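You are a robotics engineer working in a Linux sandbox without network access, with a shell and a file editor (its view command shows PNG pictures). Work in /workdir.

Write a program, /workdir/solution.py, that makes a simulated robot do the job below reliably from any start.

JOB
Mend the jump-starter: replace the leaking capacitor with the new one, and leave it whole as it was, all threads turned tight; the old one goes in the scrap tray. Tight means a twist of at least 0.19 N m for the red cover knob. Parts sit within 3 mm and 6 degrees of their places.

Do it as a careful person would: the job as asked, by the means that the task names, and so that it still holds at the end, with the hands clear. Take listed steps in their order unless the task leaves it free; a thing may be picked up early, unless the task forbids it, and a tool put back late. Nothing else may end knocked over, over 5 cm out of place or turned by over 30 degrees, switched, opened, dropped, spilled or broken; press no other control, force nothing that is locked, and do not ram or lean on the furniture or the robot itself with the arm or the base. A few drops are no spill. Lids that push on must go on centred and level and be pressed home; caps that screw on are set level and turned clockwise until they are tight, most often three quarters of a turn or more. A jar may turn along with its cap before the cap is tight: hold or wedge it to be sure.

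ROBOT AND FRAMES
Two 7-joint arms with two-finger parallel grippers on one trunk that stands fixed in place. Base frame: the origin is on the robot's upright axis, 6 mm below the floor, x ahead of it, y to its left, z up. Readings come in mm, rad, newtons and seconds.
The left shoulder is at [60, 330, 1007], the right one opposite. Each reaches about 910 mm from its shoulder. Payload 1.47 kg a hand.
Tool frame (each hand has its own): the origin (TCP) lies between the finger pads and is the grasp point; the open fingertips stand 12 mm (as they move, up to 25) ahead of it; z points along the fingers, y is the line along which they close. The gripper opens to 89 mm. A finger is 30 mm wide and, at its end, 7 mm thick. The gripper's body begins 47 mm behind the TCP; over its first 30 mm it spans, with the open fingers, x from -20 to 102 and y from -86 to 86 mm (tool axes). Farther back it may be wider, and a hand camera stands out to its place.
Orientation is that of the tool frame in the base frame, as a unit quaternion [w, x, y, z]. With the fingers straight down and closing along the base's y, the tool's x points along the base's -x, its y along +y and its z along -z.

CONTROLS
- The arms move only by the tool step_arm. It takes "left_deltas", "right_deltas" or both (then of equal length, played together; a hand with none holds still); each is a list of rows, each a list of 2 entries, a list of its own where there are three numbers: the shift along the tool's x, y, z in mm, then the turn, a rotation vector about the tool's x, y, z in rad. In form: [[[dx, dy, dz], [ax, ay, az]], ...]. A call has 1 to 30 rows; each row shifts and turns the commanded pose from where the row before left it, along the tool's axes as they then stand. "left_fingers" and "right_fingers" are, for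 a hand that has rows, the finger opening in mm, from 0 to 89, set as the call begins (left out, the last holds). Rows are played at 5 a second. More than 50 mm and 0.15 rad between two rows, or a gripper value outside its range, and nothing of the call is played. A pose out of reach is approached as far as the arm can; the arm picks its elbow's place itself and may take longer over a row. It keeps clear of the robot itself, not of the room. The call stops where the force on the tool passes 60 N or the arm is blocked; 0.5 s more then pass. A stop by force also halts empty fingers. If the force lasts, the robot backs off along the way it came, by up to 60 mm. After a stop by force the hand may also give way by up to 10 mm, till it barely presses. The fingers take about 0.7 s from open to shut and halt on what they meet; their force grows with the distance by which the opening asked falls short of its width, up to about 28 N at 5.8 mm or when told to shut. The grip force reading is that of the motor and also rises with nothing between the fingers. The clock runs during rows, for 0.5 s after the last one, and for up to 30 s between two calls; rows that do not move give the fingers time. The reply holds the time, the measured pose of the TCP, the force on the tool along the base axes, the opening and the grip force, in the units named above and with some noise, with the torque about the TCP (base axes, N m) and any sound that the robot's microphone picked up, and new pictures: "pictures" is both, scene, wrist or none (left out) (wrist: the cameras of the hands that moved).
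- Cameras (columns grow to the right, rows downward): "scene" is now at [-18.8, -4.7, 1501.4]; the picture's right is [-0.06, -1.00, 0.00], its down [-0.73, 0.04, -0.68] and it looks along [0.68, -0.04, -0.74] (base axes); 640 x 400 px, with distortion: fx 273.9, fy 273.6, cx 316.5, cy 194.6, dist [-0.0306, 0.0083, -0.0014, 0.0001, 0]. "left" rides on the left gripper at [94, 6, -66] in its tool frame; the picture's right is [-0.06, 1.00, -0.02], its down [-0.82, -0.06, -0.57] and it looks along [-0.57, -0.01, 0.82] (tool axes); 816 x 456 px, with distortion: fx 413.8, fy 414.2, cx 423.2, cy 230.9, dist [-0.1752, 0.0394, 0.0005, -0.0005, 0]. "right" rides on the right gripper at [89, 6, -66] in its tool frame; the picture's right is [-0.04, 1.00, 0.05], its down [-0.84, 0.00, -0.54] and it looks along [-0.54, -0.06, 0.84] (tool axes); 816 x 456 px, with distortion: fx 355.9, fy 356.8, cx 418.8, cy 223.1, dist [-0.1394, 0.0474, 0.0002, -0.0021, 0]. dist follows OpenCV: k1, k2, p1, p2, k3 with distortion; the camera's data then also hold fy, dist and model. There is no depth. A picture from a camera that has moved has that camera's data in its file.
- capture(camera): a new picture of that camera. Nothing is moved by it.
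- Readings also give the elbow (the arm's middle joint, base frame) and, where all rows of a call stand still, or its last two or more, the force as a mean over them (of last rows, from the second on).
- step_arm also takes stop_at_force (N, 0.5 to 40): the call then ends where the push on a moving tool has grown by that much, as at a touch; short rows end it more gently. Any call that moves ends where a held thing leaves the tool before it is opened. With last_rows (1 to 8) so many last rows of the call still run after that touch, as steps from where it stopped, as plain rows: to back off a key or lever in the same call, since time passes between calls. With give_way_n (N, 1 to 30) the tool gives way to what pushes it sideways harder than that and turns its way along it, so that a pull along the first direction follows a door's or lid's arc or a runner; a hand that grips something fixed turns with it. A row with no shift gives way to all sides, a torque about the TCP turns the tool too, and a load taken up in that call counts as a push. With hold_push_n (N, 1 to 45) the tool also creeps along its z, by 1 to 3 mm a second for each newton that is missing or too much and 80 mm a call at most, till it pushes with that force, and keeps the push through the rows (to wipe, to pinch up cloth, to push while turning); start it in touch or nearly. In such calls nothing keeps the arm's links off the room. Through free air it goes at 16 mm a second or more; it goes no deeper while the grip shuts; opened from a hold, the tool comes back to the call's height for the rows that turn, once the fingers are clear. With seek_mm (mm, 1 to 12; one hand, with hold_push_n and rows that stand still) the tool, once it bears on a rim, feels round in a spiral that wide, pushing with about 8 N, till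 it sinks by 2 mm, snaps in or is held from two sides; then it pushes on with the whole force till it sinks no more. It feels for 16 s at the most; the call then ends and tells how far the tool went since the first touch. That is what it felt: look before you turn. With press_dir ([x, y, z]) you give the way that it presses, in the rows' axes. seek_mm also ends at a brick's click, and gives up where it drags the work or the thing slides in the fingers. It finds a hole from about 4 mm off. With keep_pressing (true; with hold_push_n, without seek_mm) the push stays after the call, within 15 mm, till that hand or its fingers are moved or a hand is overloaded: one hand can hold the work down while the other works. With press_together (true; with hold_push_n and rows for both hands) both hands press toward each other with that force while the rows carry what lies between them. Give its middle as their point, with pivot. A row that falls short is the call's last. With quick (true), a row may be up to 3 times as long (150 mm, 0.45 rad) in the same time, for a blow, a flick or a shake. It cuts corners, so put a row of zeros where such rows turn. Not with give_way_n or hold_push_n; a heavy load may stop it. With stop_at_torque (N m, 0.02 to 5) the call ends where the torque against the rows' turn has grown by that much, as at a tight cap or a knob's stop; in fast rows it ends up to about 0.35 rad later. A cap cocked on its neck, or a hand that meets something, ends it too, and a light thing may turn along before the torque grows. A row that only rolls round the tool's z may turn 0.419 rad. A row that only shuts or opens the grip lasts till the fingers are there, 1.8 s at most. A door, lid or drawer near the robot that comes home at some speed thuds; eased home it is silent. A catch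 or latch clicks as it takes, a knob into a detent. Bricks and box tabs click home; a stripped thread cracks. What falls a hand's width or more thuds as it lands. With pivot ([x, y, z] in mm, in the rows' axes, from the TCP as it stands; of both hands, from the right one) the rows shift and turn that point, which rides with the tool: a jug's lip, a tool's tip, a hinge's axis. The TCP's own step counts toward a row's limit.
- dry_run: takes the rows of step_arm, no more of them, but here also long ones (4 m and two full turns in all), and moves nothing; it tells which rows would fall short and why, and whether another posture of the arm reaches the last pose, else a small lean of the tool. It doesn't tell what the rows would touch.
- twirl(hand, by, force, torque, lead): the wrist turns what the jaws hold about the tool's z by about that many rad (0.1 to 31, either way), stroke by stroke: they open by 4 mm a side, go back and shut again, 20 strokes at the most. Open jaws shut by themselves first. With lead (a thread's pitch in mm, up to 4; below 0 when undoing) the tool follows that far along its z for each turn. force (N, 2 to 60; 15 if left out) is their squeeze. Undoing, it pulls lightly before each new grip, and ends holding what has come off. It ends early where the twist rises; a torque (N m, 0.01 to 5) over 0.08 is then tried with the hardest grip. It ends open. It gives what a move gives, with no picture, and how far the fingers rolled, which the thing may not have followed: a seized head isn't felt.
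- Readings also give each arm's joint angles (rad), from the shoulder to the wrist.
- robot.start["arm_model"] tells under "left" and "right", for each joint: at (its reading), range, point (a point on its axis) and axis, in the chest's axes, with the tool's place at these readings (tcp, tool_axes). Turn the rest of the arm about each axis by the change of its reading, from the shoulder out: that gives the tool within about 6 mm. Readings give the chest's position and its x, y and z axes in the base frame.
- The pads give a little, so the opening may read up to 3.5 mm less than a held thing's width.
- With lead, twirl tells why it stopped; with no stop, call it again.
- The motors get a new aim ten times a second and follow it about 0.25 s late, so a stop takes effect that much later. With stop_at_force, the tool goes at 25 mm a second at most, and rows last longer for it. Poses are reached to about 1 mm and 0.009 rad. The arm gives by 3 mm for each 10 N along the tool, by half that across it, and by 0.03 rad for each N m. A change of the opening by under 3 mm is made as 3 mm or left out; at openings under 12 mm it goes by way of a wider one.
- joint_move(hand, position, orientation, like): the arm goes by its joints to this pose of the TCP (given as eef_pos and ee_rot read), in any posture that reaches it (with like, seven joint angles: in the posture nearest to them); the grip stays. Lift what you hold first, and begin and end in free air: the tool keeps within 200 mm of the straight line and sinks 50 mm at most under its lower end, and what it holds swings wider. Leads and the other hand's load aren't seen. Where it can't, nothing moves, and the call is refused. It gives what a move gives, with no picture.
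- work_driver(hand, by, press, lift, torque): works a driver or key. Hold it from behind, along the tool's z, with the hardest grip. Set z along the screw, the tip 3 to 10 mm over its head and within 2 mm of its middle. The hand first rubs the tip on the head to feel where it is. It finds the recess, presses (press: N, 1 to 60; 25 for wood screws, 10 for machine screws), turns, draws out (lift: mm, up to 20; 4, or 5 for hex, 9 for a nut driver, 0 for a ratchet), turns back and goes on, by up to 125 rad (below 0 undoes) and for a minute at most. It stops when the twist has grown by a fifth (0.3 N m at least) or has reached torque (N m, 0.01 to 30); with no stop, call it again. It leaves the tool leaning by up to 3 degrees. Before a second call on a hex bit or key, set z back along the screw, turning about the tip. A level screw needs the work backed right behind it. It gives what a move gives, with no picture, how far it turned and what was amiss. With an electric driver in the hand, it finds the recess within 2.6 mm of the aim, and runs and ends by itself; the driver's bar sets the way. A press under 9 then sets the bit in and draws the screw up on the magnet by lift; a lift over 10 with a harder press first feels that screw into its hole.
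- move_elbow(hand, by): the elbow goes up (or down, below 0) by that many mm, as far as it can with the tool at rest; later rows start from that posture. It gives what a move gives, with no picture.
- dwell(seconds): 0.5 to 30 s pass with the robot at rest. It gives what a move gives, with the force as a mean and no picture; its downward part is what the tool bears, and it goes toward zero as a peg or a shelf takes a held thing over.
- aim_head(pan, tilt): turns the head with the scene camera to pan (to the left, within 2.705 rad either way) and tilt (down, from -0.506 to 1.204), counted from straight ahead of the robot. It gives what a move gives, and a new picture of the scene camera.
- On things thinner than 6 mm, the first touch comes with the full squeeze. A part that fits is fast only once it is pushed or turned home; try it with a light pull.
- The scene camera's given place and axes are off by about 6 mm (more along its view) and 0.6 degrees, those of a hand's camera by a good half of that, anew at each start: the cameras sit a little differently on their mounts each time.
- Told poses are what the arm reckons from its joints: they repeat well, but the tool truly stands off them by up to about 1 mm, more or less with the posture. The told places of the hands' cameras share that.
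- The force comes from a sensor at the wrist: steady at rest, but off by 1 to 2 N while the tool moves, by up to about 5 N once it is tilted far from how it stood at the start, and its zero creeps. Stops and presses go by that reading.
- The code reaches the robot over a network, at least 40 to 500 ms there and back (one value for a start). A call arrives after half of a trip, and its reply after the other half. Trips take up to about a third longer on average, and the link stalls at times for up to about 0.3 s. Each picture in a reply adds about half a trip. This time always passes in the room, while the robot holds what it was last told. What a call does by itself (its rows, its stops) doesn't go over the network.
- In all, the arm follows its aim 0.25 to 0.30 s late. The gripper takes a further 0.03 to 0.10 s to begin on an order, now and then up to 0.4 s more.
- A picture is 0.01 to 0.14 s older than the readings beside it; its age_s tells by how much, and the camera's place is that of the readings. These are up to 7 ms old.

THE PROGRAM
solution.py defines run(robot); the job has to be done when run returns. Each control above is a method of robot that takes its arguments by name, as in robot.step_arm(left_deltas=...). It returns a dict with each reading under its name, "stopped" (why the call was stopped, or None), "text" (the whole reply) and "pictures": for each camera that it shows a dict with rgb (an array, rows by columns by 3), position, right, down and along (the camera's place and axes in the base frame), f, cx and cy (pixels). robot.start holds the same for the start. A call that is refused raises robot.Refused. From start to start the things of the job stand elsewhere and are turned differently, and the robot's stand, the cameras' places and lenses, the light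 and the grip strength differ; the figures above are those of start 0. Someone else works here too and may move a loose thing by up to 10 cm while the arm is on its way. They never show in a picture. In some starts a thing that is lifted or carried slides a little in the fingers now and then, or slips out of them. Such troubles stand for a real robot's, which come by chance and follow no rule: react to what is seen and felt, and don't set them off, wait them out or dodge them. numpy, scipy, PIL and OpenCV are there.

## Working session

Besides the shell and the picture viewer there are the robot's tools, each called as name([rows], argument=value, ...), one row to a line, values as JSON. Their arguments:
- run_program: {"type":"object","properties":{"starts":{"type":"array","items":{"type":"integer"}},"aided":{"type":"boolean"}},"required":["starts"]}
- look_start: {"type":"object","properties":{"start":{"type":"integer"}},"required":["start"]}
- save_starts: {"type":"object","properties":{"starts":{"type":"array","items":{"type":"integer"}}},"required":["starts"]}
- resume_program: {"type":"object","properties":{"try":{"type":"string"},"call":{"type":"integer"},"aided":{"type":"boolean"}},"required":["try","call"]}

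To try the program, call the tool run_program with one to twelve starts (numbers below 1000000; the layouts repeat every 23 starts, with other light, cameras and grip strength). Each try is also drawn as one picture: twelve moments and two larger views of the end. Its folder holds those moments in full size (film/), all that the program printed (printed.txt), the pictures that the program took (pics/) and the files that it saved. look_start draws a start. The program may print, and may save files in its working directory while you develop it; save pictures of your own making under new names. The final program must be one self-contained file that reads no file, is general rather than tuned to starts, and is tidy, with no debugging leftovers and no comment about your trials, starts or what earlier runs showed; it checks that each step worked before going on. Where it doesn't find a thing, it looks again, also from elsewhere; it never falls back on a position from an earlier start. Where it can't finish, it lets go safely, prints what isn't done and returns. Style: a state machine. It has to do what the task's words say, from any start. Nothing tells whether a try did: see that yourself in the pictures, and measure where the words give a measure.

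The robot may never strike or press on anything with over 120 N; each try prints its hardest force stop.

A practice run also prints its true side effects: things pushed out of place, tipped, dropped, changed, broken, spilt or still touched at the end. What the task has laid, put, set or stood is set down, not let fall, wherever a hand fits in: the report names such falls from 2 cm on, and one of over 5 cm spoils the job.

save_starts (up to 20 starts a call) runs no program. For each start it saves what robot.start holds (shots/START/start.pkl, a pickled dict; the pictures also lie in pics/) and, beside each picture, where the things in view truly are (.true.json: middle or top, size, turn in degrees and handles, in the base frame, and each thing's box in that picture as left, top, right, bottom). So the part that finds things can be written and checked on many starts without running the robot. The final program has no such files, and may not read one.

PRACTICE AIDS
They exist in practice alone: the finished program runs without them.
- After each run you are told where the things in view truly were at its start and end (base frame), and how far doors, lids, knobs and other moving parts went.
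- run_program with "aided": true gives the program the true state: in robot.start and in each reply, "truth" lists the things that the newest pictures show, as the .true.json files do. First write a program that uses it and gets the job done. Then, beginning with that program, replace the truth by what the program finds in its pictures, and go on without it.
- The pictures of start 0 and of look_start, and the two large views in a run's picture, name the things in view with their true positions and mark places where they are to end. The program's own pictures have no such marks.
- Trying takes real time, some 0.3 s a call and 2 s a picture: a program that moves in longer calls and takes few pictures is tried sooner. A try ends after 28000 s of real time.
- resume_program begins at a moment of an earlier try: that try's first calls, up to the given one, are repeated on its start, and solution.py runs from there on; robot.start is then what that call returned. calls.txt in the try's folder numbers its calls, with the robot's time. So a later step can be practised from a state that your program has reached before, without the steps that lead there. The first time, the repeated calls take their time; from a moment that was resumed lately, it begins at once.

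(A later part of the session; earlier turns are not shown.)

View /tmp/a.png

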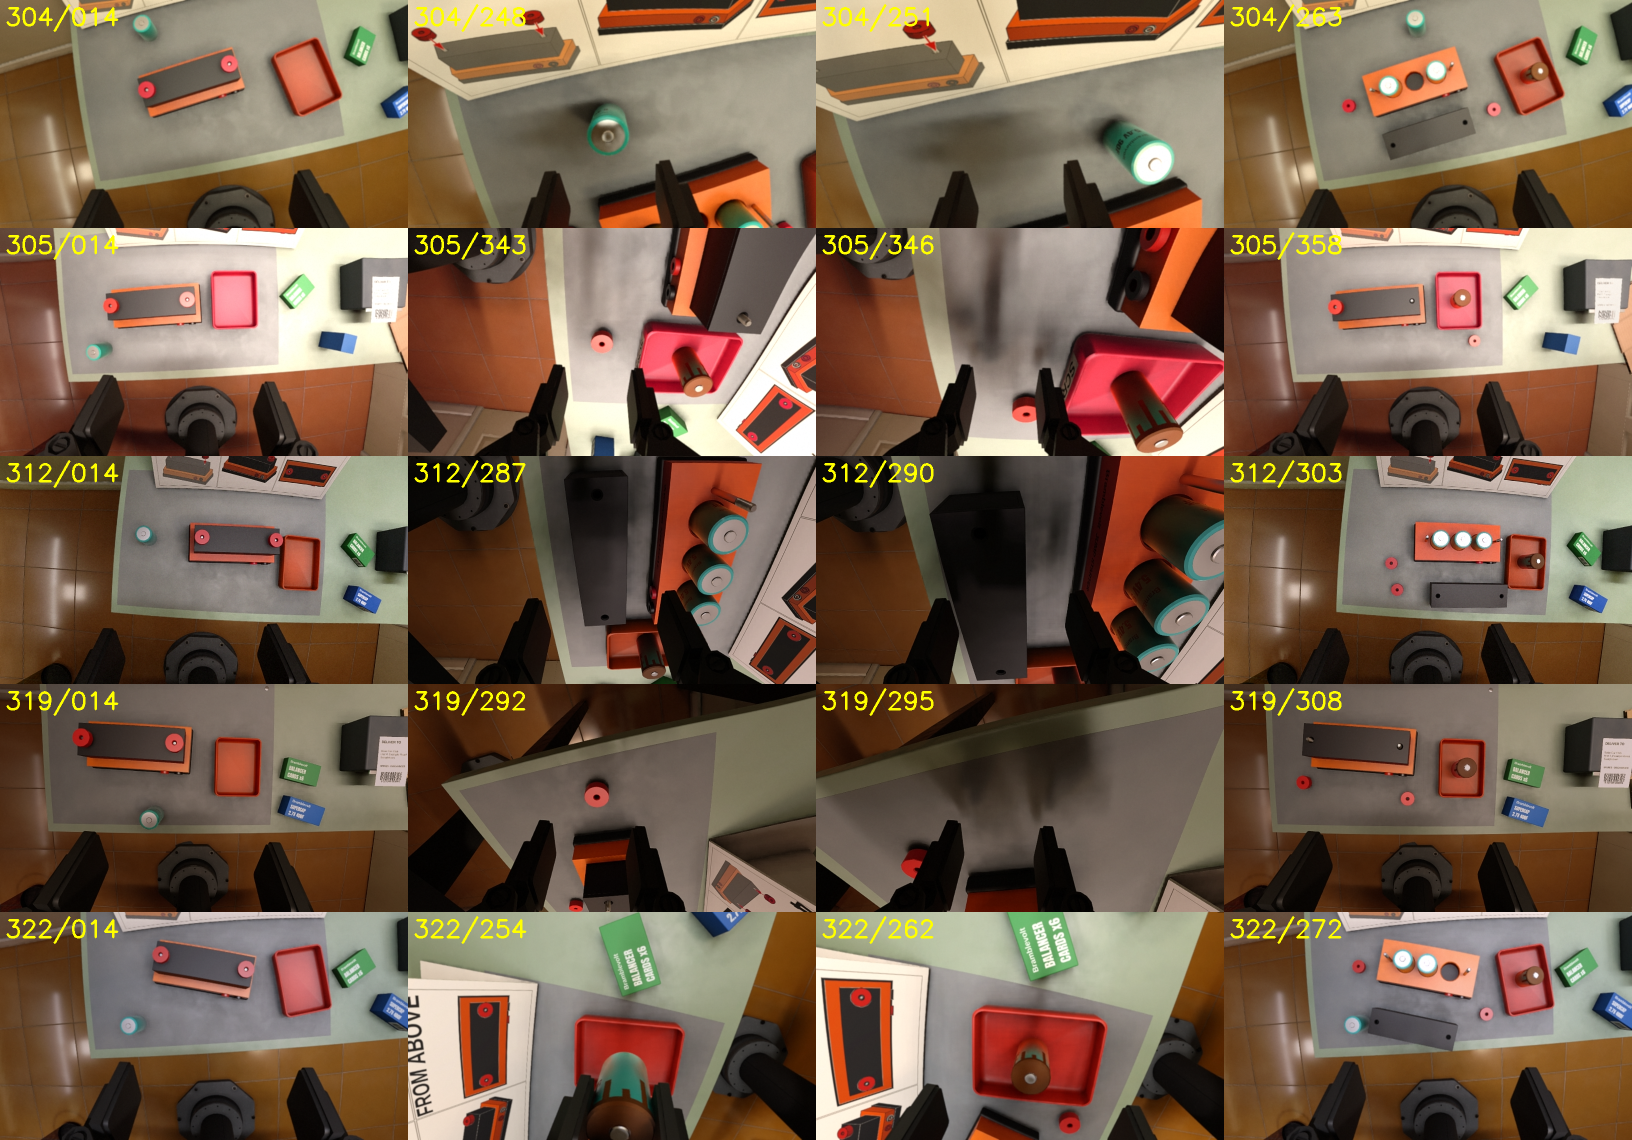

